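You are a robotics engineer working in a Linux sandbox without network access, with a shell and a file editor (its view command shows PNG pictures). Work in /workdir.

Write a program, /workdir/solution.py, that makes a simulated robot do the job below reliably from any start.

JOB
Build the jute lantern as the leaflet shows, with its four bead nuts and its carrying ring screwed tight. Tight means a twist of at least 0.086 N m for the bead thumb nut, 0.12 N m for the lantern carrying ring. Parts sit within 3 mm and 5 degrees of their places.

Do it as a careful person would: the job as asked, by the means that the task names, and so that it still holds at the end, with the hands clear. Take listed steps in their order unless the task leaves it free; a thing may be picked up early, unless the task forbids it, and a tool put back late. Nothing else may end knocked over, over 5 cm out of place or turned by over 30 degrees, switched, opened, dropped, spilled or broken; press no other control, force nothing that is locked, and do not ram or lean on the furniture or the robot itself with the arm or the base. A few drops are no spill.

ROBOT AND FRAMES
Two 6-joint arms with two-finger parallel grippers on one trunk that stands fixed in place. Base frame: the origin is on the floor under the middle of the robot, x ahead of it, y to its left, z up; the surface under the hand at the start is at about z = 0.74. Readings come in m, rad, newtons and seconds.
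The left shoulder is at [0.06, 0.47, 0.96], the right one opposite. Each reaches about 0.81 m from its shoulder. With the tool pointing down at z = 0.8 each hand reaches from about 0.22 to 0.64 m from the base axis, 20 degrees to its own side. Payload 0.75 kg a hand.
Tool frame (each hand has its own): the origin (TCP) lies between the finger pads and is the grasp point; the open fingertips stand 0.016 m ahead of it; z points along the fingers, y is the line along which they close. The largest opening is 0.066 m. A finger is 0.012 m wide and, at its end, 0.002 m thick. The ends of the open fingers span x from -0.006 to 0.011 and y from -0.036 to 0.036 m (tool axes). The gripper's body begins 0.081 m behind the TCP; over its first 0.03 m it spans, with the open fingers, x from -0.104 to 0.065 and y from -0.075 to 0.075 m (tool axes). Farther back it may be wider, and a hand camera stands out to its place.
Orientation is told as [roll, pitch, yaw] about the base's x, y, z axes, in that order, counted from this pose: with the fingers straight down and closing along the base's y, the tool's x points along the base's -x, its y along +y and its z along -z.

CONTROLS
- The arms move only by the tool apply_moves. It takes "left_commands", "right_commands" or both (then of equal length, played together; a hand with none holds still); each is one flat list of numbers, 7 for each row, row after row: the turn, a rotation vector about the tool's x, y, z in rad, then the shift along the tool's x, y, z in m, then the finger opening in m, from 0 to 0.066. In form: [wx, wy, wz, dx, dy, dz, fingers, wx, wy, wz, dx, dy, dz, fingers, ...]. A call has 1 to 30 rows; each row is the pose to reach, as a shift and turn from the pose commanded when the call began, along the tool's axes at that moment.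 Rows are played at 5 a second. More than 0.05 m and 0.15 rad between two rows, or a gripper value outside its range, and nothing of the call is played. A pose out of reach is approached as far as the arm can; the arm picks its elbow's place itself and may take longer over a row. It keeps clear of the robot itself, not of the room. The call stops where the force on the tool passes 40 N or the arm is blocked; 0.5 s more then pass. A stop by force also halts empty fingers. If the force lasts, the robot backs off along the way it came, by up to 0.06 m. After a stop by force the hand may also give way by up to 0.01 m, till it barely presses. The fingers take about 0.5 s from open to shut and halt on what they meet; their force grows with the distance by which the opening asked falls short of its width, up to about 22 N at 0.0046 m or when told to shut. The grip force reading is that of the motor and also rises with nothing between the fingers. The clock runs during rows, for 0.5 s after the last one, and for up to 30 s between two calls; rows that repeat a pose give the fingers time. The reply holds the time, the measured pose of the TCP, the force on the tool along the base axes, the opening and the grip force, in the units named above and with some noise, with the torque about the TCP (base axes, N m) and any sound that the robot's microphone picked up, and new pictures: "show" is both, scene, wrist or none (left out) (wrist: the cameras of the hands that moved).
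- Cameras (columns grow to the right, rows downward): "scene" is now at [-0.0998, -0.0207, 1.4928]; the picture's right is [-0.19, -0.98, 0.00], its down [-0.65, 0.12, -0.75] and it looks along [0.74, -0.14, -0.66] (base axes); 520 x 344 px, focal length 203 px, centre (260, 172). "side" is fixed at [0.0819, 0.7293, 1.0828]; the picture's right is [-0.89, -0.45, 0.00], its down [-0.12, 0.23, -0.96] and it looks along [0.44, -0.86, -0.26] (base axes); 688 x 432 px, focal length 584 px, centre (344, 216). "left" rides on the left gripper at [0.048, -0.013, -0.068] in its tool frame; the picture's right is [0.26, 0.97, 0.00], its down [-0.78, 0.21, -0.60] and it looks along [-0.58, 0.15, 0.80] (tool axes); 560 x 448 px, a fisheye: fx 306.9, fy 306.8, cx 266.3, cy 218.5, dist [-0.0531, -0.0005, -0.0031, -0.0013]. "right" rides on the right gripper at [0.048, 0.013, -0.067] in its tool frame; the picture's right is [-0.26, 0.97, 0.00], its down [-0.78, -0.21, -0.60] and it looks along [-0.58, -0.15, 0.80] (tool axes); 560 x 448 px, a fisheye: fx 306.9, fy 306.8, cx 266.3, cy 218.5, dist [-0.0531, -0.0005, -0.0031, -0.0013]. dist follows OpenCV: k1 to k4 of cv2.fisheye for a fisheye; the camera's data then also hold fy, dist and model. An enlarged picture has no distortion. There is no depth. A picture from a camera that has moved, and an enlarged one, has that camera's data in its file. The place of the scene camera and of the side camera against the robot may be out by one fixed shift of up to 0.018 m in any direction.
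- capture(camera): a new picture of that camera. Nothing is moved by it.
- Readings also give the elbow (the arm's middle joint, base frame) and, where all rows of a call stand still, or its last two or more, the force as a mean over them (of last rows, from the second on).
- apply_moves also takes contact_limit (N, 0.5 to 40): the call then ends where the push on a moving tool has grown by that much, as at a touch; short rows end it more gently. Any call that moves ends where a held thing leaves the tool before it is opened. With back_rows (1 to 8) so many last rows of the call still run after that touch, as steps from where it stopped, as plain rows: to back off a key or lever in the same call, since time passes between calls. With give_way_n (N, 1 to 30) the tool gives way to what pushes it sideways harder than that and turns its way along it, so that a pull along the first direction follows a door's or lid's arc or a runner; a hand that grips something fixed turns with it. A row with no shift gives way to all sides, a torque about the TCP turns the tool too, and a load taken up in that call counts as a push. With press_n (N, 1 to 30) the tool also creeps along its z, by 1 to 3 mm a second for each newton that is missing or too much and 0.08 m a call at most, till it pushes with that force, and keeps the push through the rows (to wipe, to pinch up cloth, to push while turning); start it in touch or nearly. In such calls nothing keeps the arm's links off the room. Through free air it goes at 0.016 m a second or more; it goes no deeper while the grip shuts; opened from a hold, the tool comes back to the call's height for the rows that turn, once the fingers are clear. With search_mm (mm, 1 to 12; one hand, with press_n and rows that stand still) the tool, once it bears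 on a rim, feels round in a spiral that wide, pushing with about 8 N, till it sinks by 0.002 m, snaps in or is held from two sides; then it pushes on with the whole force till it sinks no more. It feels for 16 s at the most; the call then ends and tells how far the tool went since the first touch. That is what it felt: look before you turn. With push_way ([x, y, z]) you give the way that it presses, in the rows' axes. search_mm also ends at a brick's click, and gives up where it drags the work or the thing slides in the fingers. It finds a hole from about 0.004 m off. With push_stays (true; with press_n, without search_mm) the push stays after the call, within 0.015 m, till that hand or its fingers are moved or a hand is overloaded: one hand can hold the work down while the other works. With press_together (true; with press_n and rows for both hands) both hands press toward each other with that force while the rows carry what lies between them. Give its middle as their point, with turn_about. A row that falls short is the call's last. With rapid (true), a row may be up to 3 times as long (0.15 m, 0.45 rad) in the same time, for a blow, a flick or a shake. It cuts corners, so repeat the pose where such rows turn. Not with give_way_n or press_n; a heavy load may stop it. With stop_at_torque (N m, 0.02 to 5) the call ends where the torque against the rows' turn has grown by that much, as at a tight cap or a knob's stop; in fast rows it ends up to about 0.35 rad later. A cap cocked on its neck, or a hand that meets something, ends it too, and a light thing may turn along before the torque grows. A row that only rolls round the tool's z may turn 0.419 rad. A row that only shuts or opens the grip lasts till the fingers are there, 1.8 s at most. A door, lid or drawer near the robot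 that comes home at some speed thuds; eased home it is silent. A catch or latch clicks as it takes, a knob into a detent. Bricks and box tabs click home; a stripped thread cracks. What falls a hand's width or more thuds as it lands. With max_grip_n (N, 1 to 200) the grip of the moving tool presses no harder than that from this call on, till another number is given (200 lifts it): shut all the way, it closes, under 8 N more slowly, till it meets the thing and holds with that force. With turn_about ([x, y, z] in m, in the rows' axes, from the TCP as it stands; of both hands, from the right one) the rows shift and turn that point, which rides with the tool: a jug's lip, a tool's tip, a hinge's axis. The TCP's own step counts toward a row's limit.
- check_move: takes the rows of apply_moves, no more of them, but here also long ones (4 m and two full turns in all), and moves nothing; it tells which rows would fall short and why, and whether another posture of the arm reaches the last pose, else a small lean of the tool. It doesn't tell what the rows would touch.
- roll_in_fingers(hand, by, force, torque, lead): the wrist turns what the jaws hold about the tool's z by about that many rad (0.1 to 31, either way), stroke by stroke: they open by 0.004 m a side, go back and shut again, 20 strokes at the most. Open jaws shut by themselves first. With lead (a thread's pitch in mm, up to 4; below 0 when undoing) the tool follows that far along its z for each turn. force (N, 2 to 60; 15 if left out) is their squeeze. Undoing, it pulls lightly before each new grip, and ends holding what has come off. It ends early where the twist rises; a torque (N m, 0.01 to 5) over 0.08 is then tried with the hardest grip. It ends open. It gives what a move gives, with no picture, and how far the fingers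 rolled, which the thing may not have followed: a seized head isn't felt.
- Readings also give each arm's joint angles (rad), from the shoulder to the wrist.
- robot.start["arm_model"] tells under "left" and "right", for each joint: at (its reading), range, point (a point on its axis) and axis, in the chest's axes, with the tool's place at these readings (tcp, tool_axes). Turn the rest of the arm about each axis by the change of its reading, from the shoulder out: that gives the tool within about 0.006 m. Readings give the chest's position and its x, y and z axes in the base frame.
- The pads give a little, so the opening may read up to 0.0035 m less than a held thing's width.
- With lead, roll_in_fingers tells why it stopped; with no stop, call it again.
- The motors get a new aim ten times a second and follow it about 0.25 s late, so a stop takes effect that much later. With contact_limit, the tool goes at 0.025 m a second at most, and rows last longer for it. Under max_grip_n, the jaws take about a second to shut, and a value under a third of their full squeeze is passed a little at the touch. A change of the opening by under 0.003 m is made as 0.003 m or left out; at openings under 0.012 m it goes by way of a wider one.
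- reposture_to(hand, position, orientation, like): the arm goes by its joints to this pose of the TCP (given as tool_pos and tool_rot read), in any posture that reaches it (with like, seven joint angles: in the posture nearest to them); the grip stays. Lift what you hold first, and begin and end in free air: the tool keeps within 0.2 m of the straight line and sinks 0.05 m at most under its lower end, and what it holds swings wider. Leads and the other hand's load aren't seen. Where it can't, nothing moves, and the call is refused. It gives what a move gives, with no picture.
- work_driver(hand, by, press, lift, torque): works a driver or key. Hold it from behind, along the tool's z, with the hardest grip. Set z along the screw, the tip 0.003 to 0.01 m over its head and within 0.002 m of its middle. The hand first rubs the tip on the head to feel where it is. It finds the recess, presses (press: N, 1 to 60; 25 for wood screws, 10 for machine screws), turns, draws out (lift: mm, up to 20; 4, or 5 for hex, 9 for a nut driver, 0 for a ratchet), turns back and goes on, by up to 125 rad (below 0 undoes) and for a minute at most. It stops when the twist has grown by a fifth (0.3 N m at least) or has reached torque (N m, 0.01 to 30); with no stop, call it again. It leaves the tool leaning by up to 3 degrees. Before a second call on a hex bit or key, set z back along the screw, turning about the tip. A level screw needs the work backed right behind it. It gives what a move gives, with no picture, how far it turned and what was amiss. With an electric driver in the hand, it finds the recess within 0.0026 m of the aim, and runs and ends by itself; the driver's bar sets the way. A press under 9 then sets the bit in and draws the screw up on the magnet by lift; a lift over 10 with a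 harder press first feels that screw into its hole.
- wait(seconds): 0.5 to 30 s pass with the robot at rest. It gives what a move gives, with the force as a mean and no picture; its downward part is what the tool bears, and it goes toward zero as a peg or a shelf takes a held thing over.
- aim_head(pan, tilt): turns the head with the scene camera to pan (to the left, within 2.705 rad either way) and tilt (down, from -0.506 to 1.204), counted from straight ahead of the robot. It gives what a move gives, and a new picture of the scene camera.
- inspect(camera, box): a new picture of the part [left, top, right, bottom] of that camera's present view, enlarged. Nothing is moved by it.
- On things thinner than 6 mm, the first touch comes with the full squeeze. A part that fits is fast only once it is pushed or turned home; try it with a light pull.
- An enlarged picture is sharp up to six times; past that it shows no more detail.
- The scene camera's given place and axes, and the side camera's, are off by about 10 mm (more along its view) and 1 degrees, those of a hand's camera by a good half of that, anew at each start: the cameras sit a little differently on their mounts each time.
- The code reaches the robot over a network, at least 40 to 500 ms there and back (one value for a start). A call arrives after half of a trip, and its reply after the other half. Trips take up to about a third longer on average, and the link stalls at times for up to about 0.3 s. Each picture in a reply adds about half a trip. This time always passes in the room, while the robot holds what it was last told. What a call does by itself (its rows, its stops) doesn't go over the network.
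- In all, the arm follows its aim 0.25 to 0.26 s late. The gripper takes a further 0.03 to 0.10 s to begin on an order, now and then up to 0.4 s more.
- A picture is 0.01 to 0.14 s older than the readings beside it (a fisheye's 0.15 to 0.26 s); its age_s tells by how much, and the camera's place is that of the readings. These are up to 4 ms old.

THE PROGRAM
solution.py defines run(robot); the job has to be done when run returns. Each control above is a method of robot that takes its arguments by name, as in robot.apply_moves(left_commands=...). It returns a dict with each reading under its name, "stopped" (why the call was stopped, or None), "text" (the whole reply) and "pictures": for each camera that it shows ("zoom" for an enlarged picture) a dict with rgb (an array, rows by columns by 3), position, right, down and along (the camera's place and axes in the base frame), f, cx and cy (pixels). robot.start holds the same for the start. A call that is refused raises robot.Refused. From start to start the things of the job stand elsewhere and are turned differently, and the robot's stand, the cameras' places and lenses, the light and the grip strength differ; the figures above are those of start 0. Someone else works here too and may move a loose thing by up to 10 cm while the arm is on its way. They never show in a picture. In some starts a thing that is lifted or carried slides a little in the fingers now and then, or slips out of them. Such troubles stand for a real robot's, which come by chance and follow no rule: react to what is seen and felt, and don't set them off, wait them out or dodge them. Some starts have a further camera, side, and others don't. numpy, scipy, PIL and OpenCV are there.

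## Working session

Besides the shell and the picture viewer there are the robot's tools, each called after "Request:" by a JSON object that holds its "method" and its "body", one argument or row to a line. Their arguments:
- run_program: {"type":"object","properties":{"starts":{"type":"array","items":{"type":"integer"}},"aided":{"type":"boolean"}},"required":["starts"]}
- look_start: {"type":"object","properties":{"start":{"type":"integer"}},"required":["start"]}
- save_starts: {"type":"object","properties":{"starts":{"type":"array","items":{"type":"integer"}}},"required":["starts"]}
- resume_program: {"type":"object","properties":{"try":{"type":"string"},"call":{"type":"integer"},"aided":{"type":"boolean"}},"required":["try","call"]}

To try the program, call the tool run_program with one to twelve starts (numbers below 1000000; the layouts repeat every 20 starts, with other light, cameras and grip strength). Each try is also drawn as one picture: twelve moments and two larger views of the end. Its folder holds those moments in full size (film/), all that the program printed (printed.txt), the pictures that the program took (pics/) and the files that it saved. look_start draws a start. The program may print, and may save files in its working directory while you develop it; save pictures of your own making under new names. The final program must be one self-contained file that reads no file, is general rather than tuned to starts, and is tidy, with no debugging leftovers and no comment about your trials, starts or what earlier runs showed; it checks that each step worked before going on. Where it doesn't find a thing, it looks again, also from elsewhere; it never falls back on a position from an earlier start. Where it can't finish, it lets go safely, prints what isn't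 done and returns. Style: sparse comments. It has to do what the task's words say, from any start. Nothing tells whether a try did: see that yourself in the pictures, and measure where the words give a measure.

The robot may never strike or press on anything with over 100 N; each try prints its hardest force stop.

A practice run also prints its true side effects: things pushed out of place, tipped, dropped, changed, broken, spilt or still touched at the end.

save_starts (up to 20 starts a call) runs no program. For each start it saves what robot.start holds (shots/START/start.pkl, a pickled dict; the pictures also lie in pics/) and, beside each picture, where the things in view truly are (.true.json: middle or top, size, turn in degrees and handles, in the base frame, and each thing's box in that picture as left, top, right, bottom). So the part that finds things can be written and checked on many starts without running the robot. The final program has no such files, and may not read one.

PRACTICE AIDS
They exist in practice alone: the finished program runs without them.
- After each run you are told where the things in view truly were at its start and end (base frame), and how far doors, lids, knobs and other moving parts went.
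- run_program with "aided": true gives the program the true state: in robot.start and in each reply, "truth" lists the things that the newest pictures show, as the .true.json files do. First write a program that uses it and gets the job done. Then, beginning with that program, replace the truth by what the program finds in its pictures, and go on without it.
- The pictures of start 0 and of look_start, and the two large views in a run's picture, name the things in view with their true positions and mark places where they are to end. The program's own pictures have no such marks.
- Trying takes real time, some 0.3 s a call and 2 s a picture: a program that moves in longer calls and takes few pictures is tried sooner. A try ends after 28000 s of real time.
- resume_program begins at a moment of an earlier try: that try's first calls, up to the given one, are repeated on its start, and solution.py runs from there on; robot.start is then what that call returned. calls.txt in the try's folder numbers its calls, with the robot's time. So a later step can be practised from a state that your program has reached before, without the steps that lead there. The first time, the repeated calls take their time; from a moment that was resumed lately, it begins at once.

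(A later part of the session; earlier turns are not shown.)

```bash
cd /workdir; cat src/a_geom.py src/b_shapes.py
```

```text
"""Builds the jute lantern: finds the kit, plans tilted grasps, and seats each part under the cameras."""
import itertools

import cv2
import numpy as np
from scipy.sparse.csgraph import dijkstra
from scipy.spatial import ConvexHull
from scipy.spatial.transform import Rotation

MM = 1e-3
DEG = np.pi / 180
UP = np.array([0.0, 0.0, 1.0])
EYE = np.eye(3)
norm = np.linalg.norm


class Trouble(Exception):
    """A step did not work out."""


class Stopped(Trouble):
    """The robot ended a move early."""


# ---------------------------------------------------------------- geometry

def vec(*values):
    return np.array(values, float)


def first(items):
    return items[0]


def unit(v):
    return v / np.maximum(norm(v, axis=-1, keepdims=True), 1e-12)


def wrap(angle, period=2 * np.pi):
    return (angle + period / 2) % period - period / 2


def axis_turn(angle, i, j):
    angle = np.asarray(angle, float)
    R = np.zeros(angle.shape + (3, 3))
    R[..., 3 - i - j, 3 - i - j] = 1
    R[..., i, i] = R[..., j, j] = np.cos(angle)
    R[..., j, i] = np.sin(angle)
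    R[..., i, j] = -R[..., j, i]
    return R


def rot_x(angle):
    return axis_turn(angle, 1, 2)


def rot_y(angle):
    return axis_turn(angle, 2, 0)


def rot_z(angle):
    return axis_turn(angle, 0, 1)


def turn(w):
    return Rotation.from_rotvec(w).as_matrix()


def turn_vector(R):
    return Rotation.from_matrix(R.reshape(-1, 3, 3)).as_rotvec().reshape(R.shape[:-1])


def shortest_turn(a, b):
    axis = np.cross(a, b)
    if norm(axis) < 1e-9:
        return EYE if a @ b > 0 else turn(np.pi * unit(np.cross(a, [0.3, 0.5, 0.8])))
    return turn(unit(axis) * np.arctan2(norm(axis), a @ b))


def frame(R=EYE, p=(0.0, 0.0, 0.0)):
    R, p = np.asarray(R, float), np.asarray(p, float)
    T = np.zeros(np.broadcast_shapes(R.shape[:-2], p.shape[:-1]) + (4, 4))
    T[..., :3, :3] = R
    T[..., :3, 3] = p
    T[..., 3, 3] = 1
    return T


def at(x, y, z, yaw=0.0):
    return frame(rot_z(yaw), (x, y, z))


def inv(T):
    R = np.swapaxes(T[..., :3, :3], -1, -2)
    return frame(R, -(R @ T[..., :3, 3:])[..., 0])


def carry(T, points):
    return points @ np.swapaxes(T[..., :3, :3], -1, -2) + (T[..., None, :3, 3] if np.ndim(points) > 1 else T[:3, 3])


def shifted(T, step):
    return frame(T[..., :3, :3], T[..., :3, 3] + step)


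def nudged(T, twist):
    return frame(turn(twist[:3]) @ T[:3, :3], T[:3, 3] + twist[3:])


def squared(T):
    u, _, v = np.linalg.svd(T[:3, :3])
    return frame(u @ v, T[:3, 3])


def twist_between(A, B):
    return np.concatenate([turn_vector(B[..., :3, :3] @ np.swapaxes(A[..., :3, :3], -1, -2)), (B - A)[..., :3, 3]], -1)


def between(A, B, shares):
    twist = np.outer(shares, twist_between(A, B))
    return frame(turn(twist[:, :3]) @ A[:3, :3], A[:3, 3] + twist[:, 3:])


def turned_about(T, R, point):
    return frame(R, point - R @ point) @ T


def spread(lean, yaw, side, height):
    return np.diag(vec(lean * DEG, lean * DEG, yaw * DEG, side * MM, side * MM, height * MM) ** 2)


def lean_of(T):
    return float(np.arccos(np.clip(T[2, 2], -1, 1)))


def yaw_of(T):
    return float(np.arctan2(T[1, 0] - T[0, 1], T[0, 0] + T[1, 1]))


def circle(n, phase=0.0):
    a = (np.arange(n) + phase) * 2 * np.pi / n
    return np.c_[np.cos(a), np.sin(a), np.zeros(n)]


# ---------------------------------------------------------------- shapes (given in mm)

# Log brightness, red-green and yellow-blue of each surface, and how far its hue may stray.
COLOURS = dict(unknown=(0, 0, 0, 9), mat=(-0.45, -0.5, -0.27, 0.22), table=(-0.4, 0.29, 0.29, 0.18),
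               wood=(0.1, 0.14, 0.4, 0.2), burnt=(-0.9, 0.2, 0.35, 0.3), walnut=(-0.7, 0.26, 0.18, 0.22),
               hollow=(-1.5, 0.15, 0.12, 0.3), pocket=(-0.3, 0.16, 0.46, 0.22), paper=(0.0, 0.03, 0.2, 0.45),
               jute=(-0.05, 0.16, 0.27, 0.22), red=(-0.6, 0.95, 0.5, 0.4), brass=(-0.3, 0.1, 0.7, 0.5),
               wax=(0.4, 0.02, 0.08, 0.2), steel=(0, 0, 0, 9), robot=(-1.3, 0.0, 0.0, 0.2), bore=(-2.0, 0.6, 0.35, 0.7),
               cord=(-0.35, 0.26, 0.38, 0.22))
PAINT = {name: i for i, name in enumerate(COLOURS)}
PALETTE = np.array(list(COLOURS.values()), float)


def packed(low, high, radius):
    """Spheres (x, y, z, r) that line a box."""
    inset = np.minimum(0.7 * radius, (vec(*high) - low) / 2)
    axes = [np.linspace(a, b, int(np.ceil((b - a) / (1.3 * radius))) + 1) for a, b in zip(low + inset, high - inset)]
    return vec(*[(*p, radius) for p in itertools.product(*axes) if any(x in (a[0], a[-1]) for x, a in zip(p, axes))])


class Shape:
    """Convex solids, for hiding and for clearance, and the outline samples that pictures are matched to."""

    def __init__(self, step=1.5):
        self.step = step
        self.solids, self.rows, self.bead, self.rim_only = [], [], None, False

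    def solid(self, corners, paint, side=None, hard=True):
        corners = np.array(corners, float) * MM
        planes = np.unique(ConvexHull(corners).equations.round(7), axis=0)
        paints = np.where(np.abs(planes[:, 2]) < 0.3, PAINT[side or paint], PAINT[paint])
        middle = (corners.min(0) + corners.max(0)) / 2
        self.solids.append((planes, paints, middle, norm(corners - middle, axis=1).max(), hard, corners))

    def block(self, low, high, paint, side=None, edges=True, hard=True, R=EYE):
        corners = np.array(list(itertools.product(*zip(low, high))), float) @ R.T
        self.solid(corners, paint, side, hard)
        for i, j in itertools.combinations(range(8), 2):
            if edges and i ^ j in (1, 2, 4):
                self.line(corners[i], corners[j])

    def drum(self, radius, low, high, paint, centre=(0, 0), top=None, sides=20, hard=True, side=None):
        ring = circle(sides) * (1 + 1 / np.cos(np.pi / sides)) / 2
        self.solid(np.r_[ring * radius + [*centre, low], ring * (top or radius) + [*centre, high]], paint, side, hard)

    def samples(self, points, tangents, length, radius, weight):
        for r in ([radius, -radius] if radius else [0]):
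            n = len(points)
            self.rows.append(np.c_[points * MM, tangents, np.full((n, 3), [length * MM, r * MM, weight])])

    def line(self, a, b, radius=0.0, weight=1.0, trim=0.8):
        a, b = vec(*a), vec(*b)
        length = norm(b - a)
        n = max(int(length / self.step + 0.013), 2)
        t = (trim + (np.arange(n)[:, None] + 0.5) / n * (length - 2 * trim)) / length
        self.samples(a + (b - a) * t, np.tile((b - a) / length, (n, 1)), length / n, radius, weight)

    def loop(self, corners, z, **kw):
        for a, b in zip(corners, corners[1:] + corners[:1]):
            self.line((*a, z), (*b, z), **kw)

    def square(self, half, z, centre=(0, 0), **kw):
        self.loop([(centre[0] + i * half, centre[1] + j * half) for i, j in ((1, 1), (-1, 1), (-1, -1), (1, -1))], z, **kw)

    def round(self, radius, centre, tube=0.0, weight=1.0, R=EYE):
        n = max(int(2 * np.pi * radius / self.step), 16)
        ring = circle(n)
        self.samples(ring * radius @ R.T + centre, np.cross(UP, ring) @ R.T, 2 * np.pi * radius / n, tube, weight)

    def finish(self, middle=None):
        self.rows = np.concatenate(self.rows) if self.rows else np.zeros((0, 9))
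        self.rank = np.arange(len(self.rows)) * 0.618034 % 1
        self.corners = np.concatenate([s[5] for s in self.solids])
        self.middle = (self.corners.min(0) + self.corners.max(0)) / 2 if middle is None else middle * MM
        self.radius = norm(self.corners - self.middle, axis=1).max()
        self.width = np.abs(self.corners[:, :2]).max()
        self.spheres = packed(self.corners.min(0) / MM, self.corners.max(0) / MM, max(self.radius / MM / 8, 5)) * MM
        return self

    def outline(self, eye):
        """Points, tangents, lengths, weights and ranks of the edges as seen from eye (the shape's own axes)."""
        points, tangents, radius = self.rows[:, :3].copy(), self.rows[:, 3:6], self.rows[:, 7:8]
        ray = eye - points
        ray -= tangents * np.sum(ray * tangents, 1, keepdims=True)
        sine = np.minimum(np.abs(radius) / np.maximum(norm(ray, axis=1, keepdims=True), 1e-6), 1)
        points += unit(ray) * sine * np.abs(radius) + np.cross(tangents, unit(ray)) * np.sqrt(1 - sine ** 2) * radius
        out = [points, tangents, self.rows[:, 6], self.rows[:, 8], self.rank]
        if self.rim_only:
            planes = self.solids[0][0]
            touches = np.abs(points @ planes[:, :3].T + planes[:, 3]) < 0.02 * MM
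            facing = planes[:, :3] @ eye + planes[:, 3] > 0
            out[3] = out[3] * (np.any(touches & facing, 1) & np.any(touches & ~facing, 1))
        if self.bead:
            view = unit(eye)
            ring = circle(48) @ shortest_turn(UP, view).T
            sine = min(9 * MM / norm(eye), 1)
            extra = [self.bead(ring * np.sqrt(1 - sine ** 2) + view * sine) * MM, np.cross(view, ring),
                     np.full(48, 1.3 * MM), np.ones(48), np.arange(48) * 0.618034 % 1]
            out = [np.concatenate(pair) for pair in zip(out, extra)]
        return out


CORNERS = [(1, 1), (-1, 1), (-1, -1), (1, -1)]
DIM = dict(rod=46.0, rod_r=2.35, rod_top=141.0, thread=122.0, base=61.8, deck=18.0, pocket=10.3, recess=25.6,
           cr_out=72.0, cr_in=63.0, cr_h=10.0, cr_l=39.0, cr_m=8.0, mat_x0=-190.0, mat_x1=129.0, mat_y=389.5, mat_t=9.0,
           st_l=48.0, st_w=11.1, st_h=16.0,
           post=10.0, post_h=106.0, groove=3.0, groove_in=5.7, bore=2.9,
           pan_w=39.5, pan_t=2.5, pan_h=98.0, pan_f=8.8, plate=61.9, plate_t=8.0, window=31.6, hole=3.0,
           roof=65.6, eave=30.0, eave_lo=26.3, peak=13.5, peak_z=55.5, band0=55.5, band1=49.0, knob=15.0, knob_z=67.0,
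           stud=2.9, stud_z=77.0, plug=31.0,
           sock=25.0, sock_in=21.0, sock_h=18.0, sock_floor=3.0, wax=19.0, wax_h=39.0,
           bead=10.4, bead_h=7.5, bead_n=3.5, bead_hole=2.5, ring=15.9, ring_t=3.9, ring_z=32.0, hub=12.0, hub_h=12.0)
# The stands, pegs and strips that are fixed to the mat.
HOLDERS = dict(panel=[(x, y, 2) for x in (-20, 80) for y in (-335, 335)], post=[(-130, y, 0) for y in (-200, -135, 135, 200)],
               plate=[(35, 190, 8)])


def make_bench(d):
    s = Shape(step=4)
    s.block((-230, -600, -40), (330, 600, -d['mat_t']), 'table', edges=False)
    s.block((d['mat_x0'], -d['mat_y'], -d['mat_t']), (d['mat_x1'], d['mat_y'], 0), 'mat', edges=False)
    outline = [(d['mat_x0'], -d['mat_y']), (d['mat_x1'], -d['mat_y']), (d['mat_x1'], d['mat_y']), (d['mat_x0'], d['mat_y'])]
    s.loop(outline, 0, weight=0.7)
    s.step = 2
    for x, y, _ in HOLDERS['panel']:
        s.block((x - d['st_w'], y - d['st_l'], 0), (x + d['st_w'], y + d['st_l'], d['st_h']), 'wood', edges=False)
        for z in (0, d['st_h']):
            s.loop([(x + i * d['st_w'], y + j * d['st_l']) for i, j in CORNERS], z, trim=3)
    for x, y, _ in HOLDERS['post']:
        s.drum(2, 0, 23, 'wood', (x, y), sides=6)
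    for x, y, z in HOLDERS['plate']:
        for side in (y - 46.5, y + 46.5):
            s.block((x - 30, side - 4, 0), (x + 30, side + 4, z), 'wood', edges=False)
    s.step = 1.5
    for k in range(4):
        for low, high in ((-d['cr_m'], d['cr_m']), (d['cr_l'], d['cr_out']), (-d['cr_out'], -d['cr_l'])):
            s.block((d['cr_in'], low, 0), (d['cr_out'], high, d['cr_h']), 'wood', R=rot_z(k * np.pi / 2))
    return s.finish()


def make_base(d):
    s = Shape()
    half, deck, w = d['base'], d['deck'], d['pocket']
    s.block((-half, -half, 0), (half, half, deck), 'wood', 'burnt', edges=False)
    s.square(half, deck, trim=5)
    s.square(half, 0, trim=5, weight=0.5)
    s.drum(d['recess'], deck - 1, deck + 0.02, 'pocket', hard=False)
    s.round(d['recess'], (0, 0, deck))
    for x, y in np.array(CORNERS) * d['rod']:
        s.block((x - w, y - w, deck - 1), (x + w, y + w, deck + 0.02), 'pocket', edges=False, hard=False)
        s.square(w, deck, (x, y))
        s.drum(d['rod_r'], deck, d['rod_top'], 'steel', (x, y), sides=10)
        s.line((x, y, deck), (x, y, d['thread']), d['rod_r'], weight=0.5)
        s.line((x, y, d['thread']), (x, y, d['rod_top']), d['rod_r'])
        s.round(2.0, (x, y, d['rod_top'] - 0.5))
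    return s.finish()


def make_post(d):
    """Grooves face its +x and +y."""
    s = Shape()
    w, h, g, deep = d['post'], d['post_h'], d['groove'], d['groove_in']
    s.block((-w, -w, 0), (w, w, h), 'walnut', edges=False)
    s.block((deep, -g, -0.02), (w + 0.02, g, h + 0.02), 'hollow', edges=False, hard=False)
    s.block((-g, deep, -0.02), (g, w + 0.02, h + 0.02), 'hollow', edges=False, hard=False)
    s.drum(d['bore'], -0.02, h + 0.02, 'hollow', sides=12, hard=False)
    section = [(-w, -w), (w, -w), (w, -g), (deep, -g), (deep, g), (w, g), (w, w), (g, w), (g, deep), (-g, deep), (-g, w), (-w, w)]
    for z in (0, h):
        s.loop(section, z, weight=1.5, trim=0.5)
        s.round(d['bore'], (0, 0, z))
    for x, y in section:
        if max(abs(x), abs(y)) == w:
            s.line((x, y, 0), (x, y, h), weight=1.0 if abs(x) == abs(y) else 0.5)
    return s.finish()


def make_panel(d):
    """Stands on its origin and faces along x."""
    s = Shape()
    t, w, h, f = d['pan_t'], d['pan_w'], d['pan_h'], d['pan_f']
    s.block((-t, -w, 0), (t, w, h), 'wood')
    s.block((-t - 0.02, f - w, f), (t + 0.02, w - f, h - f), 'paper', edges=False, hard=False)
    for x in (-t, t):
        field = [(x, f - w, f), (x, w - f, f), (x, w - f, h - f), (x, f - w, h - f)]
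        for a, b in zip(field, field[1:] + field[:1]):
            s.line(a, b, weight=0.4)
    return s.finish()


def make_plate(d):
    s = Shape()
    w, t, gap = d['plate'], d['plate_t'], d['window']
    for k, (i, j) in enumerate(CORNERS):
        s.block((gap, -w, 0), (w, w, t), 'wood', 'burnt', edges=False, R=rot_z(k * np.pi / 2))
        s.drum(d['hole'], -0.02, t + 0.02, 'hollow', (i * d['rod'], j * d['rod']), sides=12, hard=False)
        for z in (0, t):
            s.round(d['hole'], (i * d['rod'], j * d['rod'], z))
    for z in (0, t):
        s.square(w, z, trim=5)
        s.square(gap, z)
    return s.finish()


def make_roof(d):
    s = Shape()

    def level(half):
        z = d['eave'] + (d['peak_z'] - d['eave']) * (d['roof'] - half) / (d['roof'] - d['peak'])
        return [(i * half, j * half, z) for i, j in CORNERS]

    s.solid(level(d['roof']) + level(d['peak']) + [(x, y, d['eave_lo']) for x, y, _ in level(d['roof'])], 'jute')
    s.solid([(x, y, z + 0.05) for x, y, z in level(d['band0']) + level(d['band1'])], 'red', hard=False)
    s.block((-d['plug'], -d['plug'], 0), (d['plug'], d['plug'], d['eave_lo']), 'unknown', edges=False)
    s.square(d['roof'], d['eave'], trim=3)
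    s.square(d['roof'], d['eave_lo'], trim=3, weight=0.6)
    for half in (d['band0'], d['band1']):
        s.square(half, level(half)[0][2], trim=3, weight=0.6)
    s.drum(d['knob'], d['peak_z'], d['knob_z'], 'walnut')
    s.line((0, 0, d['peak_z']), (0, 0, d['knob_z']), d['knob'], weight=1.5)
    s.round(d['knob'], (0, 0, d['knob_z']), weight=1.5)
    s.round(d['knob'], (0, 0, d['peak_z']))
    s.drum(d['stud'], d['knob_z'], d['stud_z'], 'brass', sides=12)
    s.line((0, 0, d['knob_z']), (0, 0, d['stud_z']), d['stud'], weight=1.5)
    return s.finish()


def make_socket(d):
    s = Shape()
    s.drum(d['sock'], 0, d['sock_h'], 'brass', sides=28, side='steel', hard=False)
    s.drum(d['sock_in'], 0.1, d['sock_floor'], 'steel', sides=12)
    spokes = circle(16)
    for k in range(16):
        s.solid([spokes[j] * r + UP * z for j in (k - 1, k) for r in (d['sock_in'] + 0.2, d['sock'] - 0.2)
                 for z in (0.1, d['sock_h'] - 0.1)], 'steel')
    s.drum(d['sock_in'], 1, d['sock_h'] + 0.02, 'steel', sides=28, hard=False)
    s.line((0, 0, 0), (0, 0, d['sock_h']), d['sock'])
    for radius, z in ((d['sock'], 0), (d['sock'], d['sock_h']), (d['sock_in'], d['sock_h'])):
        s.round(radius, (0, 0, z))
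    return s.finish()


def make_candle(d):
    s = Shape()
    s.drum(d['wax'], 0, d['wax_h'], 'wax', sides=24)
    s.drum(3.5, d['wax_h'], 57, 'brass', top=1.5, sides=8)
    s.line((0, 0, 0), (0, 0, d['wax_h']), d['wax'])
    for z in (0, d['wax_h']):
        s.round(d['wax'], (0, 0, z))
    return s.finish()


def make_nut(d):
    """Its origin is its middle."""
    s = Shape(step=1)
    axes, power = vec(d['bead'], d['bead_h']), d['bead_n'] / (d['bead_n'] - 1)

    def farthest(ways):
        scaled = np.c_[norm(ways[:, :2], axis=1), np.abs(ways[:, 2])] * axes
        r, z = (axes * (scaled / norm(scaled, power, axis=1, keepdims=True)) ** (power - 1)).T
        return np.c_[unit(ways[:, :2]) * r[:, None], z * np.sign(ways[:, 2])]

    s.bead = farthest
    s.solid(s.bead(np.concatenate([circle(12, k / 2) * np.cos(a) + UP * np.sin(a)
                                   for k, a in enumerate(np.linspace(-1.45, 1.45, 7))])), 'red')
    s.drum(d['bead_hole'], -d['bead_h'], d['bead_h'], 'bore', sides=10, hard=False)
    for z in (-d['bead_h'], d['bead_h']):
        s.round(d['bead_hole'], (0, 0, z), weight=1.5)
    return s.finish()


def make_ring(d):
    """Stands on its hub; the loop lies in its x-z plane."""
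    s = Shape()
    s.drum(d['hub'], 0, d['hub_h'], 'walnut')
    s.line((0, 0, 0), (0, 0, d['hub_h']), d['hub'], weight=1.5)
    for z in (0, d['hub_h']):
        s.round(d['hub'], (0, 0, z), weight=1.5)
    R, centre = rot_x(np.pi / 2), vec(0, 0, d['ring_z'])
    s.round(d['ring'], centre, d['ring_t'], weight=0.7, R=R)
    spokes, section = circle(12) @ R.T, circle(6) * d['ring_t'] * 1.08
    rims = [centre + np.outer(d['ring'] + section[:, 0], spoke) + np.outer(section[:, 1], R[:, 2]) for spoke in spokes]
    for k in range(12):
        s.solid(np.r_[rims[k - 1], rims[k]], 'cord')
    return s.finish(centre)


MAKERS = dict(bench=make_bench, base=make_base, socket=make_socket, candle=make_candle, post=make_post,
              panel=make_panel, plate=make_plate, nut=make_nut, roof=make_roof, ring=make_ring)


def make_leaflet():
    """The room that the leaning leaflet takes up behind the middle of its lower edge."""
    s = Shape()
    s.solid([(x, y, z) for y in (-222, 222) for x, z in ((-10, -9), (220, -9), (220, 250), (65, 250))], 'unknown')
    return s.finish()


FINGER_BOXES = [((-27, 5, -58), (27, 28, -34)), ((-20, 5, -73), (20, 28, -58))]


def palm_boxes(side):
    return [((-22, -75, -97), (22, 75, -70), 9), ((-40, -25, -125), (22, 25, -97), 11),
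            ((22, side * 14.5 - 11, -100), (65, side * 14.5 + 11, -80), 8), ((44, side * 14.5 - 10, -80), (64, side * 14.5 + 10, -66), 6),
            ((-107, -24, -129), (-40, 24, -81), 14), ((-28, -28, -220), (28, 28, -125), 22)]


def finger_section(back, side):
    x0, x1, y0, y1 = -1.05 - 0.347 * back, 8.8 + 0.204 * back, 0.095 * back, 1.6 + 0.436 * back
    return vec(*[(x, side * y, 16 - back) for x, y in ((x0, y0), (x1, y0), (x1, y1), (x0, y1))])


def make_finger(side):
    """Its origin is where the tool point lies when the fingers are shut."""
    s = Shape()
    s.rim_only = True
    tip = finger_section(0, side)
    s.solid(np.r_[tip, finger_section(50, side)], 'robot')
    for k in range(4):
        s.line(tip[k], finger_section(36, side)[k], trim=0.01)
        s.line(tip[k], tip[k - 1], trim=0.2)
    for low, high in FINGER_BOXES:
        s.block(vec(*low) * [1, side, 1], vec(*high) * [1, side, 1], 'robot', edges=False)
    return s.finish()


def make_blocks(boxes):
    s = Shape()
    for low, high, *_ in boxes:
        s.block(low, high, 'robot', edges=False)
    return s.finish()


def hand_spheres(side):
    """Rows of x, y, z, radius and how the sphere follows the opening."""
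    rows = [np.insert(packed(*box) + [0, 0, 0, 2], 4, 0, 1) for box in palm_boxes(side)]
    for way in (1, -1):
        for back in (0, 2.5, 5, 8, 11, 14, 18, 22, 26, 31, 37, 43, 50):
            corners = finger_section(back, way)
            points = np.r_[corners, (corners[[0, 2]] + corners[[1, 3]]) / 2]
            rows.append(np.c_[points, np.full((6, 2), [0.02 * back, way * 500])])
        rows += [np.insert(packed(*box, 8) * [1, way, 1, 1], 4, way * 500, 1) for box in FINGER_BOXES]
    return np.concatenate(rows) * MM


def clearance(spheres, things, cap):
    """For each set of spheres, its least distance from the things, up to cap."""
    x, y, z, r = np.ascontiguousarray(spheres.reshape(-1, 4).T)
    gaps, reach = np.full(len(x), cap), r + cap
    bottom = z - reach
    for thing in things:
        corners = carry(thing.T, thing.shape.corners)
        low, high = corners.min(0), corners.max(0)
        some = np.flatnonzero(bottom < high[2])
        for k, values in ((1, y), (0, x)):
            some = some[np.abs(values[some] - (low[k] + high[k]) / 2) < (high[k] - low[k]) / 2 + reach[some]]
        if not len(some):
            continue
        local = (np.c_[x[some], y[some], z[some]] - thing.p) @ thing.T[:3, :3]
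        for planes, _, middle, radius, hard, _ in thing.shape.solids:
            if hard:
                few = np.flatnonzero(np.sum((local - middle) ** 2, 1) < (radius + reach[some]) ** 2)
                outside = (planes[:, :3] @ local[few].T + planes[:, 3:]).max(0) - r[some[few]]
                gaps[some[few]] = np.minimum(gaps[some[few]], outside)
    return gaps.reshape(spheres.shape[:-1]).min(-1)
```

```bash
cd /workdir; cat src/c_vision.py src/d_arm.py
```

```text
# ---------------------------------------------------------------- matching shapes to pictures

class Body:
    """A thing or a camera: its pose in the kit's frame and how unsure that is."""

    def __init__(self, name, T, shape=None, cov=None):
        self.name, self.T, self.shape, self.cov = name, T, shape, cov
        self.riders, self.label, self.shown = [], None, 1.0

    @property
    def p(self):
        return self.T[:3, 3]


def given_pose(picture):
    return squared(frame(np.c_[picture['right'], picture['down'], picture['along']], picture['position']))


class Lens:
    def __init__(self, picture):
        self.f = vec(picture['f'], picture.get('fy', picture['f']))
        self.centre = vec(picture['cx'], picture['cy']) - 0.5
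        self.dist = np.array(picture['dist'], float) if picture.get('model') == 'fisheye' else None
        self.size = vec(*picture['rgb'].shape[1::-1])

    def bend(self, angle):
        return angle * (1 + sum(k * angle ** (2 * i + 2) for i, k in enumerate(self.dist)))

    def project(self, local):
        if self.dist is None:
            return local[:, :2] / np.maximum(local[:, 2:], 1e-4) * self.f + self.centre
        angle = np.minimum(np.arctan2(norm(local[:, :2], axis=1), local[:, 2]), 1.45)
        return unit(local[:, :2]) * self.bend(angle)[:, None] * self.f + self.centre

    def rays(self, pixels):
        flat = (pixels - self.centre) / self.f
        if self.dist is None:
            return unit(np.c_[flat, np.ones(len(flat))])
        angles = np.linspace(0, 1.45, 600)
        angle = np.interp(norm(flat, axis=1), self.bend(angles), angles)[:, None]
        return np.c_[unit(flat) * np.sin(angle), np.cos(angle)]

    def shows(self, pixels, margin=3):
        inside = np.all((pixels > margin) & (pixels < self.size - 1 - margin), axis=1)
        return inside if self.dist is None else inside & (norm((pixels - self.centre) / self.f, axis=1) < 0.96)


def tones(rgb):
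    r, g, b = np.moveaxis(np.log((rgb.astype(np.float32) + 10) / 180), -1, 0)
    return np.stack([(r + g + b) / 3, r - g, (r + g) / 2 - b], -1)


class View:
    def __init__(self, picture, camera):
        self.camera, self.lens, self.rgb = camera, Lens(picture), picture['rgb']
        self.levels = {}

    def level(self, k):
        if k not in self.levels:
            self.levels = {k: cv2.GaussianBlur(self.rgb.astype(np.float32), (0, 0), 0.6 * k)}
        return self.levels[k]

    def project(self, points):
        return self.lens.project(carry(inv(self.camera.T), np.atleast_2d(points)))

    def sample(self, points):
        return cv2.remap(self.rgb, self.project(points)[None].astype(np.float32), None, cv2.INTER_LINEAR)[0]

    def rays(self, pixels):
        return self.lens.rays(np.atleast_2d(pixels)) @ self.camera.T[:3, :3].T

    def on_level(self, pixels, z):
        rays = self.rays(pixels)
        return self.camera.p + rays * ((z - self.camera.p[2]) / np.minimum(rays[:, 2], -1e-3))[:, None]


def cast(eye, rays, things):
    """For each ray: distance, index of the thing hit, paint and upward part of the normal."""
    n = len(rays)
    depth, owner, paint, rise = np.full(n, 9.0), np.full(n, -1), np.zeros(n, int), np.zeros(n)

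    def near(origin, ways, middle, radius):
        gap = middle - origin
        rest = gap @ gap - radius ** 2
        return np.flatnonzero(ways @ gap > np.sqrt(rest)) if rest > 0 else np.arange(len(ways))

    for k, thing in enumerate(things):
        shape, R = thing.shape, thing.T[:3, :3]
        some = near(eye, rays, R @ shape.middle + thing.p, shape.radius)
        if not len(some):
            continue
        origin, ways = (eye - thing.p) @ R, rays[some] @ R
        for planes, paints, middle, radius, _, _ in shape.solids:
            few = near(origin, ways, middle, radius)
            if not len(few):
                continue
            slope = ways[few] @ planes[:, :3].T
            t = -(planes[:, :3] @ origin + planes[:, 3]) / np.where(slope == 0, 1e-12, slope)
            entering = np.where(slope < 0, t, -np.inf)
            face, enter = entering.argmax(1), entering.max(1)
            hit = (enter > 0) & (enter < np.where(slope >= 0, t, np.inf).min(1)) & (enter < depth[some[few]])
            i, face = some[few[hit]], face[hit]
            depth[i], owner[i], paint[i], rise[i] = enter[hit], k, paints[face], planes[face, :3] @ R[2]
    return depth, owner, paint, rise


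def visible_edges(view, things, wanted, spacing):
    """Outline samples of the wanted things that this view shows, with the surfaces on their two sides."""
    eye, parts = view.camera.p, []
    for k, thing in enumerate(things):
        if thing in wanted:
            points, tangents, *rest = thing.shape.outline(carry(inv(thing.T), eye))
            parts.append([carry(thing.T, points), tangents @ thing.T[:3, :3].T, *rest, np.full(len(points), k)])
    X, tangent, length, weight, rank, owner = (np.concatenate(p) for p in zip(*parts))
    index = np.concatenate([np.arange(len(p[0])) for p in parts])
    uv = view.project(X)
    along = (view.project(X + tangent * 1e-5) - uv) / 1e-5
    distance = norm(X - eye, axis=1)
    keep = np.flatnonzero(view.lens.shows(uv) & (weight > 0) & (rank * spacing < norm(along, axis=1) * length)
                          & ((X - eye) @ view.camera.T[:3, 2] > 0.2 * distance))
    X, uv, weight, owner, index, distance = X[keep], uv[keep], weight[keep], owner[keep], index[keep], distance[keep]
    normal = unit(along[keep]) @ vec([0, 1], [-1, 0])
    grain = distance / view.lens.f[0]
    aside = normal * np.maximum(0.8, 0.45 * MM / grain)[:, None]
    depth, hit, paint, rise = (a.reshape(2, -1) for a in cast(eye, view.rays(np.r_[uv - aside, uv + aside]), things))
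    slack = 3.5 * MM + 4 * grain
    own = hit == owner
    seen = np.any(own & (np.abs(depth - distance) < 2 * slack), 0) & np.all(depth > distance - np.where(own, 2, 1) * slack, 0)
    seen &= np.any(depth > distance - 0.3 * MM - grain, 0) | ((depth[0] + depth[1]) / 2 > distance - slack / 3)
    flat = np.all(own, 0) & (paint[0] == paint[1]) & (np.abs(rise[0] - rise[1]) < 0.02) & (rise[0] > 0.7)
    seen &= ~flat | (np.abs(depth[0] - depth[1]) > slack)
    X, uv, normal = X[seen], uv[seen], normal[seen]
    pull = np.stack([np.sum((view.project(X + EYE[i] * 1e-5) - uv) * normal, 1) for i in range(3)], 1) / 1e-5
    return dict(X=X, uv=uv, normal=normal, pull=pull, weight=weight[seen], owner=owner[seen], index=index[seen],
                paint=paint[:, seen], rise=rise[:, seen])


def hue_match(seen, paint):
    expected = PALETTE[paint][:, None]
    bleach = np.clip((seen[..., 0] - 0.05) / 0.3, 0, 1) + 0.6 * np.clip((-1.2 - seen[..., 0]) / 0.7, 0, 1)
    hue = expected[..., 1:3]
    share = np.sum(seen[..., 1:] * hue, -1) / np.maximum(np.sum(hue * hue, -1), 1e-6)
    miss = seen[..., 1:] - hue * np.clip(share, 0.85 * (1 - bleach), 1.3)[..., None]
    return np.exp(-0.5 * np.sum(miss * miss, -1) / expected[..., 3] ** 2)


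def edge_candidates(view, edges, scale, reach, count=4):
    """The likeliest places of each edge along its normal (pixels), and their strengths."""
    steps = np.arange(-reach - 3, reach + 4) * scale
    normal = edges['normal']
    colour = 0
    for side in (-1.5, 0, 1.5):
        middle = edges['uv'] + normal[:, ::-1] * [side * scale, -side * scale]
        grid = (middle[:, None] + normal[:, None] * steps[:, None]).astype(np.float32)
        colour = colour + cv2.remap(view.level(scale), grid, None, cv2.INTER_LINEAR, borderMode=cv2.BORDER_REPLICATE) / 3
    profile = tones(colour)
    change = profile[:, 4:-2] - profile[:, 2:-4]
    size = norm(change * [1, 1.3, 1], axis=-1)
    paint = edges['paint']
    shade = PALETTE[paint, 0] + 0.35 * edges['rise']
    known = np.all(PALETTE[paint, 3] < 1, 0)
    contrast = np.where(known, shade[1] - shade[0], 0)[:, None]
    doubt = np.where(change[..., 0] * contrast < 0, np.clip(np.abs(contrast) / 0.3 - 0.9, 0, 1), 0)
    hue = np.where(known[:, None], PALETTE[paint[1], 1:3] - PALETTE[paint[0], 1:3], 0)
    hue_step = np.sum(change[..., 1:] * unit(hue)[:, None], -1)
    by_hue = norm(hue, axis=1)[:, None] > 0.55
    size = np.where(by_hue, 1.3 * np.maximum(hue_step, 0) + 0.2 * size, size)
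    trust = (0.04 + hue_match(profile[:, :-6], paint[0]) * hue_match(profile[:, 6:], paint[1])) * (1 - 0.85 * doubt * ~by_hue)
    before, centre, after = size[:, :-2], size[:, 1:-1], size[:, 2:]
    strength = np.where((centre > before) & (centre >= after), centre ** 2 / (centre ** 2 + 0.006) * trust[:, 1:-1], 0)
    strength *= 0.4 + 0.6 * centre / np.maximum(centre.max(1, keepdims=True), 1e-6)
    best = np.argsort(-strength, 1)[:, :count]
    rows = np.arange(len(best))[:, None]
    slope = colour[:, 2:] - colour[:, :-2]
    way = slope[rows, best + 3] / (colour[rows, best + 4] + 10) ** 2
    way = np.where(by_hue[..., None], (hue @ vec([1, -1, 0], [0.5, 0.5, -1]))[:, None] / (colour[rows, best + 4] + 10), way)
    near = np.sum(slope[rows[..., None], best[..., None] + np.arange(1, 6)] * way[:, :, None], -1)
    top = 1 + near[..., 1:4].argmax(-1)
    before, centre, after = (np.take_along_axis(near, top[..., None] + k, -1)[..., 0] for k in (-1, 0, 1))
    place = steps[best + 2 + top] + scale * np.clip(0.5 * (after - before) / np.maximum(2 * centre - before - after, 1e-9), -0.5, 0.5)
    return place, strength[rows, best]


def settle(J, place, strength, weight, width, mean, root, starts):
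    """Annealed soft matching in units of the prior, from several starts; returns the best step and its information."""
    A = (J @ root / width[:, None]).astype(np.float32)
    place = ((place - (J @ mean)[:, None]) / width[:, None]).astype(np.float32)
    strength, weight, size = strength.astype(np.float32), weight.astype(np.float32), A.shape[1]
    z, loose = starts
    z = z.astype(np.float32)
    pairs = (A[:, :, None] * A[:, None, :]).reshape(len(A), -1)
    for n, sigma in enumerate(np.r_[np.geomspace(max(loose, 1.0), 1.0, 7), 1.0, 1.0].astype(np.float32)):
        miss = place - (z @ A.T)[:, :, None]
        fitness = strength * np.exp(np.maximum(-0.5 * (miss / sigma) ** 2, -30))
        total = fitness.sum(2) + 0.12
        score = np.log(total / 0.12) @ weight * 0.25 - 0.5 * np.sum(z * z, 1)
        if n in (4, 8):
            order = np.argsort(-score)[:6 if n == 4 else 1]
            z, miss, fitness, total = z[order], miss[order], fitness[order], total[order]
        share = weight / total * 0.25 / sigma ** 2
        H = ((fitness.sum(2) * share) @ pairs).reshape(-1, size, size).astype(float) + np.eye(size)
        z = z + np.linalg.solve(H, (((fitness * miss).sum(2) * share) @ A - z)[..., None])[..., 0].astype(np.float32)
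    return z[0].astype(float), H[0], 1 - 0.12 / total[0]


def fit(views, things, free, wanted=None, starts=24, rounds=4, spacing=7.0):
    """Moves the free bodies so that the outlines of the wanted things fall on the pictures' edges.

    Returns, for each wanted thing, the share of its visible outline that was found and the number of its samples.
    """
    wanted = things if wanted is None else wanted
    prior = [body.T for body in free]
    groups = [[body] + [rider for rider in body.riders if rider not in free] for body in free]
    size = 6 * len(free)
    root = np.zeros((size, size))
    for k, body in enumerate(free):
        values, axes = np.linalg.eigh(body.cov)
        root[6 * k:6 * k + 6, 6 * k:6 * k + 6] = axes * np.sqrt(np.maximum(values, 1e-14))
    doubt, random, result = root, np.random.default_rng(0), {thing: (0.0, 0) for thing in wanted}
    for n in range(rounds):
        rows = []
        for view in views:
            edges = visible_edges(view, things, wanted, spacing * (1.5 if n == 0 and rounds > 2 else 1))
            if not len(edges['X']):
                continue
            J = np.zeros((len(edges['X']), size))
            for k, body in enumerate(free):
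                sign = -1 if body is view.camera else np.isin(edges['owner'], [i for i, thing in enumerate(things) if thing in groups[k]])
                J[:, 6 * k:6 * k + 6] = np.c_[np.cross(edges['X'] - body.p, edges['pull']), edges['pull']] * np.reshape(sign, (-1, 1))
            unsure = np.percentile(norm(J @ doubt, axis=1), 75)
            scale = int(np.clip(round(unsure / 6), 1, 6))
            place, strength = edge_candidates(view, edges, scale, int(np.clip(2.8 * unsure / scale + 5, 6, 26)))
            grain = norm(edges['pull'], axis=1) * MM
            width = np.hypot(0.8 * scale, 0.2 * grain)
            rows.append((J, place, strength, edges['weight'], width, edges['owner'], np.full(len(J), unsure) / width))
            edges.update(place=place, strength=strength)
            view.edges = edges
        if not rows:
            return result
        J, place, strength, weight, width, owner, loose = (np.concatenate(part) for part in zip(*rows))
        mean = np.concatenate([twist_between(body.T, T) for body, T in zip(free, prior)])
        loose = float(np.percentile(loose, 75))
        count = starts if n == 0 else max(starts // 4, 1) if loose > 2 else 1
        trial = random.normal(size=(count, size)) * 1.2
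        trial[0] = 0
        z, H, found = settle(J, place, strength, weight, width, mean, root,
                             (np.linalg.solve(root, doubt @ trial.T - mean[:, None]).T, loose * (0.5 if count > 1 else 1)))
        step = mean + root @ z
        for k, body in enumerate(free):
            move = nudged(body.T, step[6 * k:6 * k + 6]) @ inv(body.T)
            for member in groups[k]:
                member.T = squared(move @ member.T)
        values, axes = np.linalg.eigh(H)
        doubt = root @ axes * np.minimum(np.maximum(4 / np.sqrt(values), 0.3 ** (n + 1)), 1)
        result = {thing: (float(found[mine].mean()), int(mine.sum())) if mine.any() else (0.0, 0)
                  for thing in wanted for mine in [owner == things.index(thing)]}
        for view in views:
            view.step = step
        if loose < 2 and np.percentile(np.abs(J @ step) / width, 90) < 0.7:
            break
    cov = root @ np.linalg.solve(H, root.T)
    for k, body in enumerate(free):
        body.cov = cov[6 * k:6 * k + 6, 6 * k:6 * k + 6]
    return result


# ---------------------------------------------------------------- the arms

SHOULDER, UPPER_ARM, FOREARM, TOOL = vec(0.06, -0.47, 0.96), vec(0.0597, 0, 0.3), 0.3, 0.1997
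JOINT_LOW, JOINT_HIGH = vec(-2.6, -1.6, 0.42, -2.9, 0.15, -2.95), vec(2.6, 1.18, 2.9, 2.9, 2.12, 2.95)
LEVERS = vec(0.75, 0.75, 0.5, 0.25, 0.25, 0.2)
TOOL_DOWN = np.diag([-1.0, 1.0, -1.0])
OPEN = 0.066
# Spread of the joints' zero points, of the arm's footing and of the tool's seat, which the cameras then measure.
ARM_DOUBT = np.r_[vec(1, 1, 1, 2.5, 2.5, 2.5, 0.8, 0.8, 1.5) * DEG, [15 * MM] * 3, [0.5 * DEG] * 3, [1.2 * MM] * 3]


def pointing(heading, tilt, lean=0.0):
    """Tool axes with the fingers tilted from straight down toward the heading and closing across it."""
    return rot_z(heading) @ rot_x(lean) @ rot_y(np.pi - tilt)


def links(side, q):
    """Frames of the upper arm, the forearm and the tool in the robot's frame."""
    q = np.moveaxis(q, -1, 0)
    upper = frame(rot_z(side * q[0]) @ rot_y(q[1]), SHOULDER * [1, side, 1])
    fore = upper @ frame(rot_y(q[2]) @ rot_z(side * q[3]), UPPER_ARM)
    R = rot_y(q[4]) @ rot_z(side * q[5])
    return upper, fore, fore @ frame(R, UP * FOREARM + R[..., 2] * TOOL)


def joints_at(side, T):
    x, y, z = np.moveaxis(T[..., :3, 3] - TOOL * T[..., :3, 2] - SHOULDER * [1, side, 1], -1, 0)
    upper, crook, heading = norm(UPPER_ARM), np.arctan2(UPPER_ARM[0], UPPER_ARM[2]), np.arctan2(y, x)
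    bend = np.arccos(np.clip((x * x + y * y + z * z - upper ** 2 - FOREARM ** 2) / (2 * upper * FOREARM), -1, 1))
    rise = np.arctan2(np.hypot(x, y), z) - np.arctan2(FOREARM * np.sin(bend), upper + FOREARM * np.cos(bend))
    M = rot_y(-rise - bend) @ rot_z(-heading) @ T[..., :3, :3]
    return np.stack([side * heading, rise - crook, bend + crook, side * np.arctan2(M[..., 1, 2], M[..., 0, 2]),
                     np.arccos(np.clip(M[..., 2, 2], -1, 1)), side * np.arctan2(M[..., 2, 1], -M[..., 2, 0])], -1)


def leeway(q):
    """How far the joints are from their nearest limit; below zero where the pose is out of reach."""
    return np.minimum(q - JOINT_LOW, JOINT_HIGH - q).min(-1)


def resampled(path, step):
    """The joint path in rows no longer than step (metres at the hand)."""
    lengths = np.r_[0, np.cumsum(norm(np.diff(path, axis=0) * LEVERS, axis=1))]
    marks = np.linspace(0, lengths[-1], int(lengths[-1] / step) + 2)
    return np.stack([np.interp(marks, lengths, column) for column in np.transpose(path)], 1)


class Eye:
    def __init__(self, robot, name):
        self.robot, self.name, self.lens = robot, name, Lens(robot.start['pictures'][name])

    def whole(self, camera):
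        return View(self.robot.capture(camera=self.name)['pictures'][self.name], camera)

    def close_up(self, camera, point, radius):
        """An enlarged view round the point, if the camera has it in sight."""
        local, size = carry(inv(camera.T), point[None]), self.lens.size
        middle = self.lens.project(local)
        half = np.maximum(size / size.min() * radius * self.lens.f / norm(local), size / 12)
        if local[0, 2] < 0 or not self.lens.shows(middle)[0] or half[0] > 0.3 * size[0]:
            return []
        middle = np.clip(middle[0], half, size - half)
        reply = self.robot.inspect(camera=self.name, box=np.r_[middle - half, middle + half].tolist())
        return [View(reply['pictures']['zoom'], camera)]


class Head(Eye):
    def __init__(self, robot):
        super().__init__(robot, 'scene')
        self.pose = None

    def camera(self):
        return Body(self.name, self.pose.T, cov=self.pose.cov + spread(0.005, 0.005, 0.05, 0.05))

    def saw(self, camera):
        self.pose = camera


class Arm(Eye):
    def __init__(self, robot, name):
        super().__init__(robot, name)
        self.side = 1 if name == 'right' else -1
        self.footing, self.errors, self.doubt, self.sights = frame(), np.zeros(18), np.diag(ARM_DOUBT ** 2), []
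        self.base, self.seat, self.lag = frame(), frame(), np.zeros((3, 6))
        self.held, self.grip, self.gap = None, None, OPEN
        self.read(robot.start)
        self.command = self.q
        self.given_mount = inv(links(self.side, self.q)[2]) @ given_pose(robot.start['pictures'][name])
        self.mount = Body(name, self.given_mount, cov=spread(0.7, 0.7, 4.5, 6))
        self.spheres = hand_spheres(self.side)
        self.shapes = [make_finger(1), make_finger(-1), make_blocks(palm_boxes(self.side)),
                       make_blocks([((-30, -30, -25), (30, 30, 300))]), make_blocks([((-30, -35, 0), (85, 35, 330))])]

    def read(self, reply):
        R = Rotation.from_euler('xyz', reply[self.name + '_tool_rot']).as_matrix() @ TOOL_DOWN
        self.q = joints_at(self.side, frame(R, reply[self.name + '_tool_pos']))
        self.opening, self.moment = reply[self.name + '_finger_gap'], vec(*reply[self.name + '_moment'])
        if self.held:
            self.held.T = self.hand() @ self.grip

    def frames(self, q):
        upper, fore, tool = links(self.side, q + self.errors[:6])
        return self.base @ upper, self.base @ fore, self.base @ tool @ self.seat

    def hand(self, q=None):
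        return self.frames(self.q if q is None else q)[2]

    def solve(self, T):
        return joints_at(self.side, inv(self.base) @ T @ inv(self.seat)) - self.errors[:6]

    def bodies(self, q=None, gap=None):
        upper, fore, hand = self.frames(self.q if q is None else q)
        half = (self.opening if gap is None else gap) / 2
        poses = [hand @ at(0, half, 0), hand @ at(0, -half, 0), hand, fore, upper]
        return [Body(self.name, T, shape) for T, shape in zip(poses, self.shapes)]

    def hull(self, q, gap, load=None):
        """Spheres that cover the forearm, the hand and its load at each of these joint angles."""
        _, fore, hand = self.frames(q)
        rows = self.spheres if load is None else np.r_[self.spheres, np.insert(load, 4, 0, 1)]
        points = carry(hand, rows[:, :3]) + (hand[:, :3, 1] * np.reshape(gap, (-1, 1)))[:, None] * rows[:, 4:]
        points = np.concatenate([points, carry(fore, np.outer(np.linspace(0, FOREARM, 9), UP))], 1)
        return np.concatenate([points, np.broadcast_to(np.r_[rows[:, 3], [0.045] * 9][:, None], (*points.shape[:2], 1))], 2)

    def load(self):
        if self.held:
            return np.c_[carry(self.grip, self.held.shape.spheres[:, :3]), self.held.shape.spheres[:, 3]]

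    def take(self, part):
        self.held, self.grip = part, inv(self.hand()) @ part.T

    def camera_at(self, errors, q):
        base, seat = nudged(frame(), errors[6:12]) @ self.footing, nudged(frame(), errors[12:])
        return base @ links(self.side, q + errors[:6])[2] @ seat @ self.mount.T

    def sensitivity(self, q):
        now = self.camera_at(self.errors, q)
        return now, np.stack([twist_between(now, self.camera_at(self.errors + step, q)) for step in np.eye(18) * 1e-5], -1) / 1e-5

    def camera(self):
        T, J = self.sensitivity(self.q)
        return Body(self.name, T, cov=J @ self.doubt @ J.T + spread(0.12, 0.12, 0.6, 0.6))

    def saw(self, camera):
        self.sights.append((self.q, camera.T, camera.cov))
        self.calibrate()

    def calibrate(self):
        """Fits the arm's errors to where its camera was seen to be, trusting recent and nearby sights most."""
        if self.sights:
            q, seen, cov = (np.array(column) for column in zip(*self.sights[-60:]))
            remote = np.minimum(norm((q - q[-1]) * LEVERS, axis=1) / 0.1 + 0.15 * np.arange(len(q))[::-1], 1)
            weights = np.linalg.inv(2 * cov + spread(0.1, 0.1, 0.5, 0.5) * (0.01 + remote ** 2)[:, None, None])
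            for _ in range(4):
                now, J = self.sensitivity(q)
                miss = twist_between(now, seen)
                W = weights / (1 + np.einsum('ni,nij,nj->n', miss, weights, miss) / 200)[:, None, None]
                self.doubt = np.linalg.inv(np.einsum('nia,nij,njb->ab', J, W, J) + np.diag(ARM_DOUBT ** -2))
                self.errors = self.errors + self.doubt @ (np.einsum('nia,nij,nj->a', J, W, miss) - self.errors / ARM_DOUBT ** 2)
        self.base, self.seat = nudged(frame(), self.errors[6:12]) @ self.footing, nudged(frame(), self.errors[12:])

    def trail(self, q, way):
        """By how much friction and weight keep each joint off its command when it moves this way (-1, 0 or 1)."""
        weight = 2.35e-3 * (6.8 * np.sin(q[1] + 0.2) + 4.05 * np.sin(q[1] + q[2]) + 0.3)
        middle = vec(-0.7e-3, 6.5e-3 + weight, 7e-3, 0, 1.5e-3, 0)
        half = vec(2.7e-3, 3.5e-3 + abs(weight), 7e-3, 3e-3, 4.5e-3, 3e-3)
        low, high = middle - half + self.lag[1], middle + half + self.lag[-1]
        return (low + high) / 2 - way * (high - low) / 2

    def send(self, commands, gap, **options):
        poses = links(self.side, np.r_[[self.command], commands])[2]
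        steps = twist_between(poses[:-1], poses[1:])
        counts = np.maximum(norm(steps[:, :3], axis=1) / 0.145, norm(steps[:, 3:], axis=1) / 0.048).astype(int) + 1
        commands = np.concatenate([np.linspace(a, b, n + 1)[1:] for a, b, n in zip([self.command, *commands], commands, counts)])
        gaps = np.repeat(gap + 0 * counts, counts)
        for row in range(0, len(commands), 30):
            some, gap = commands[row:row + 30], gaps[row:row + 30]
            poses = inv(links(self.side, self.command)[2]) @ links(self.side, some)[2]
            rows = np.c_[turn_vector(poses[:, :3, :3]), poses[:, :3, 3], gap]
            reply = self.robot.apply_moves(**{self.name + '_commands': rows.ravel().tolist()}, **options)
            self.command, self.gap = some[-1], gap[-1]
            self.read(reply)
            if reply['stopped']:
                if 'now the measured' in reply['stopped']:
                    self.command = self.q
                raise Stopped(f'the {self.name} arm was {reply["stopped"]}')

    def play(self, path, free=True, rest=0, gap=None, **options):
        """Runs through the joint path, commanding each joint ahead by what its friction holds it back."""
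        steps = np.diff(np.r_[[self.q], path], axis=0)
        moving = np.abs(steps).sum(0) > vec(0.3, 0.3, 0.5, 1.5, 1.2, 1.5) * 1e-3
        ways = np.sign(steps) * moving
        commands = [q - self.trail(q, way) for q, way in zip(path, ways)]
        gap = self.gap if gap is None else np.pad(gap, (1, rest), 'edge')
        self.send(np.array([self.q - self.trail(self.q, 0.7 * ways[0])] + commands + commands[-1:] * rest), gap, **options)
        if free:
            for j, way in enumerate(ways[-1].astype(int)):
                if way and np.all(ways[-3:, j] == way):
                    miss = np.clip(self.q[j] - path[-1][j], -6e-3, 6e-3)
                    self.lag[way, j] = np.clip(self.lag[way, j] + 0.3 * miss, -0.015, 0.015)

    def slide(self, goal, step=0.012, free=True, rest=0):
        """Moves the hand along a straight line."""
        start = self.hand()
        twist = twist_between(start, goal)
        count = int(max(norm(twist[3:]), 0.15 * norm(twist[:3])) / step) + 1
        path = self.solve(between(start, goal, np.arange(1, count + 1) / count))
        if leeway(path).min() < -0.08 or np.abs(np.diff(np.r_[[self.q], path], axis=0)).max() > 0.8:
            raise Trouble(f'the {self.name} arm does not reach that far')
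        self.play(path, free, rest)

    def set_gap(self, gap, rest=0, **options):
        self.send(np.array([self.command] * (1 + rest)), float(np.clip(gap, 0, OPEN)), **options)

    def sync(self, q):
        """Goes there by the joints, which also makes the commanded pose known."""
        T = links(self.side, q)[2]
        reply = self.robot.reposture_to(hand=self.name, position=T[:3, 3].tolist(), like=np.insert(q, 2, 0).tolist(),
                                        orientation=Rotation.from_matrix(T[:3, :3] @ TOOL_DOWN).as_euler('xyz').tolist())
        self.command = q
        self.read(reply)
```

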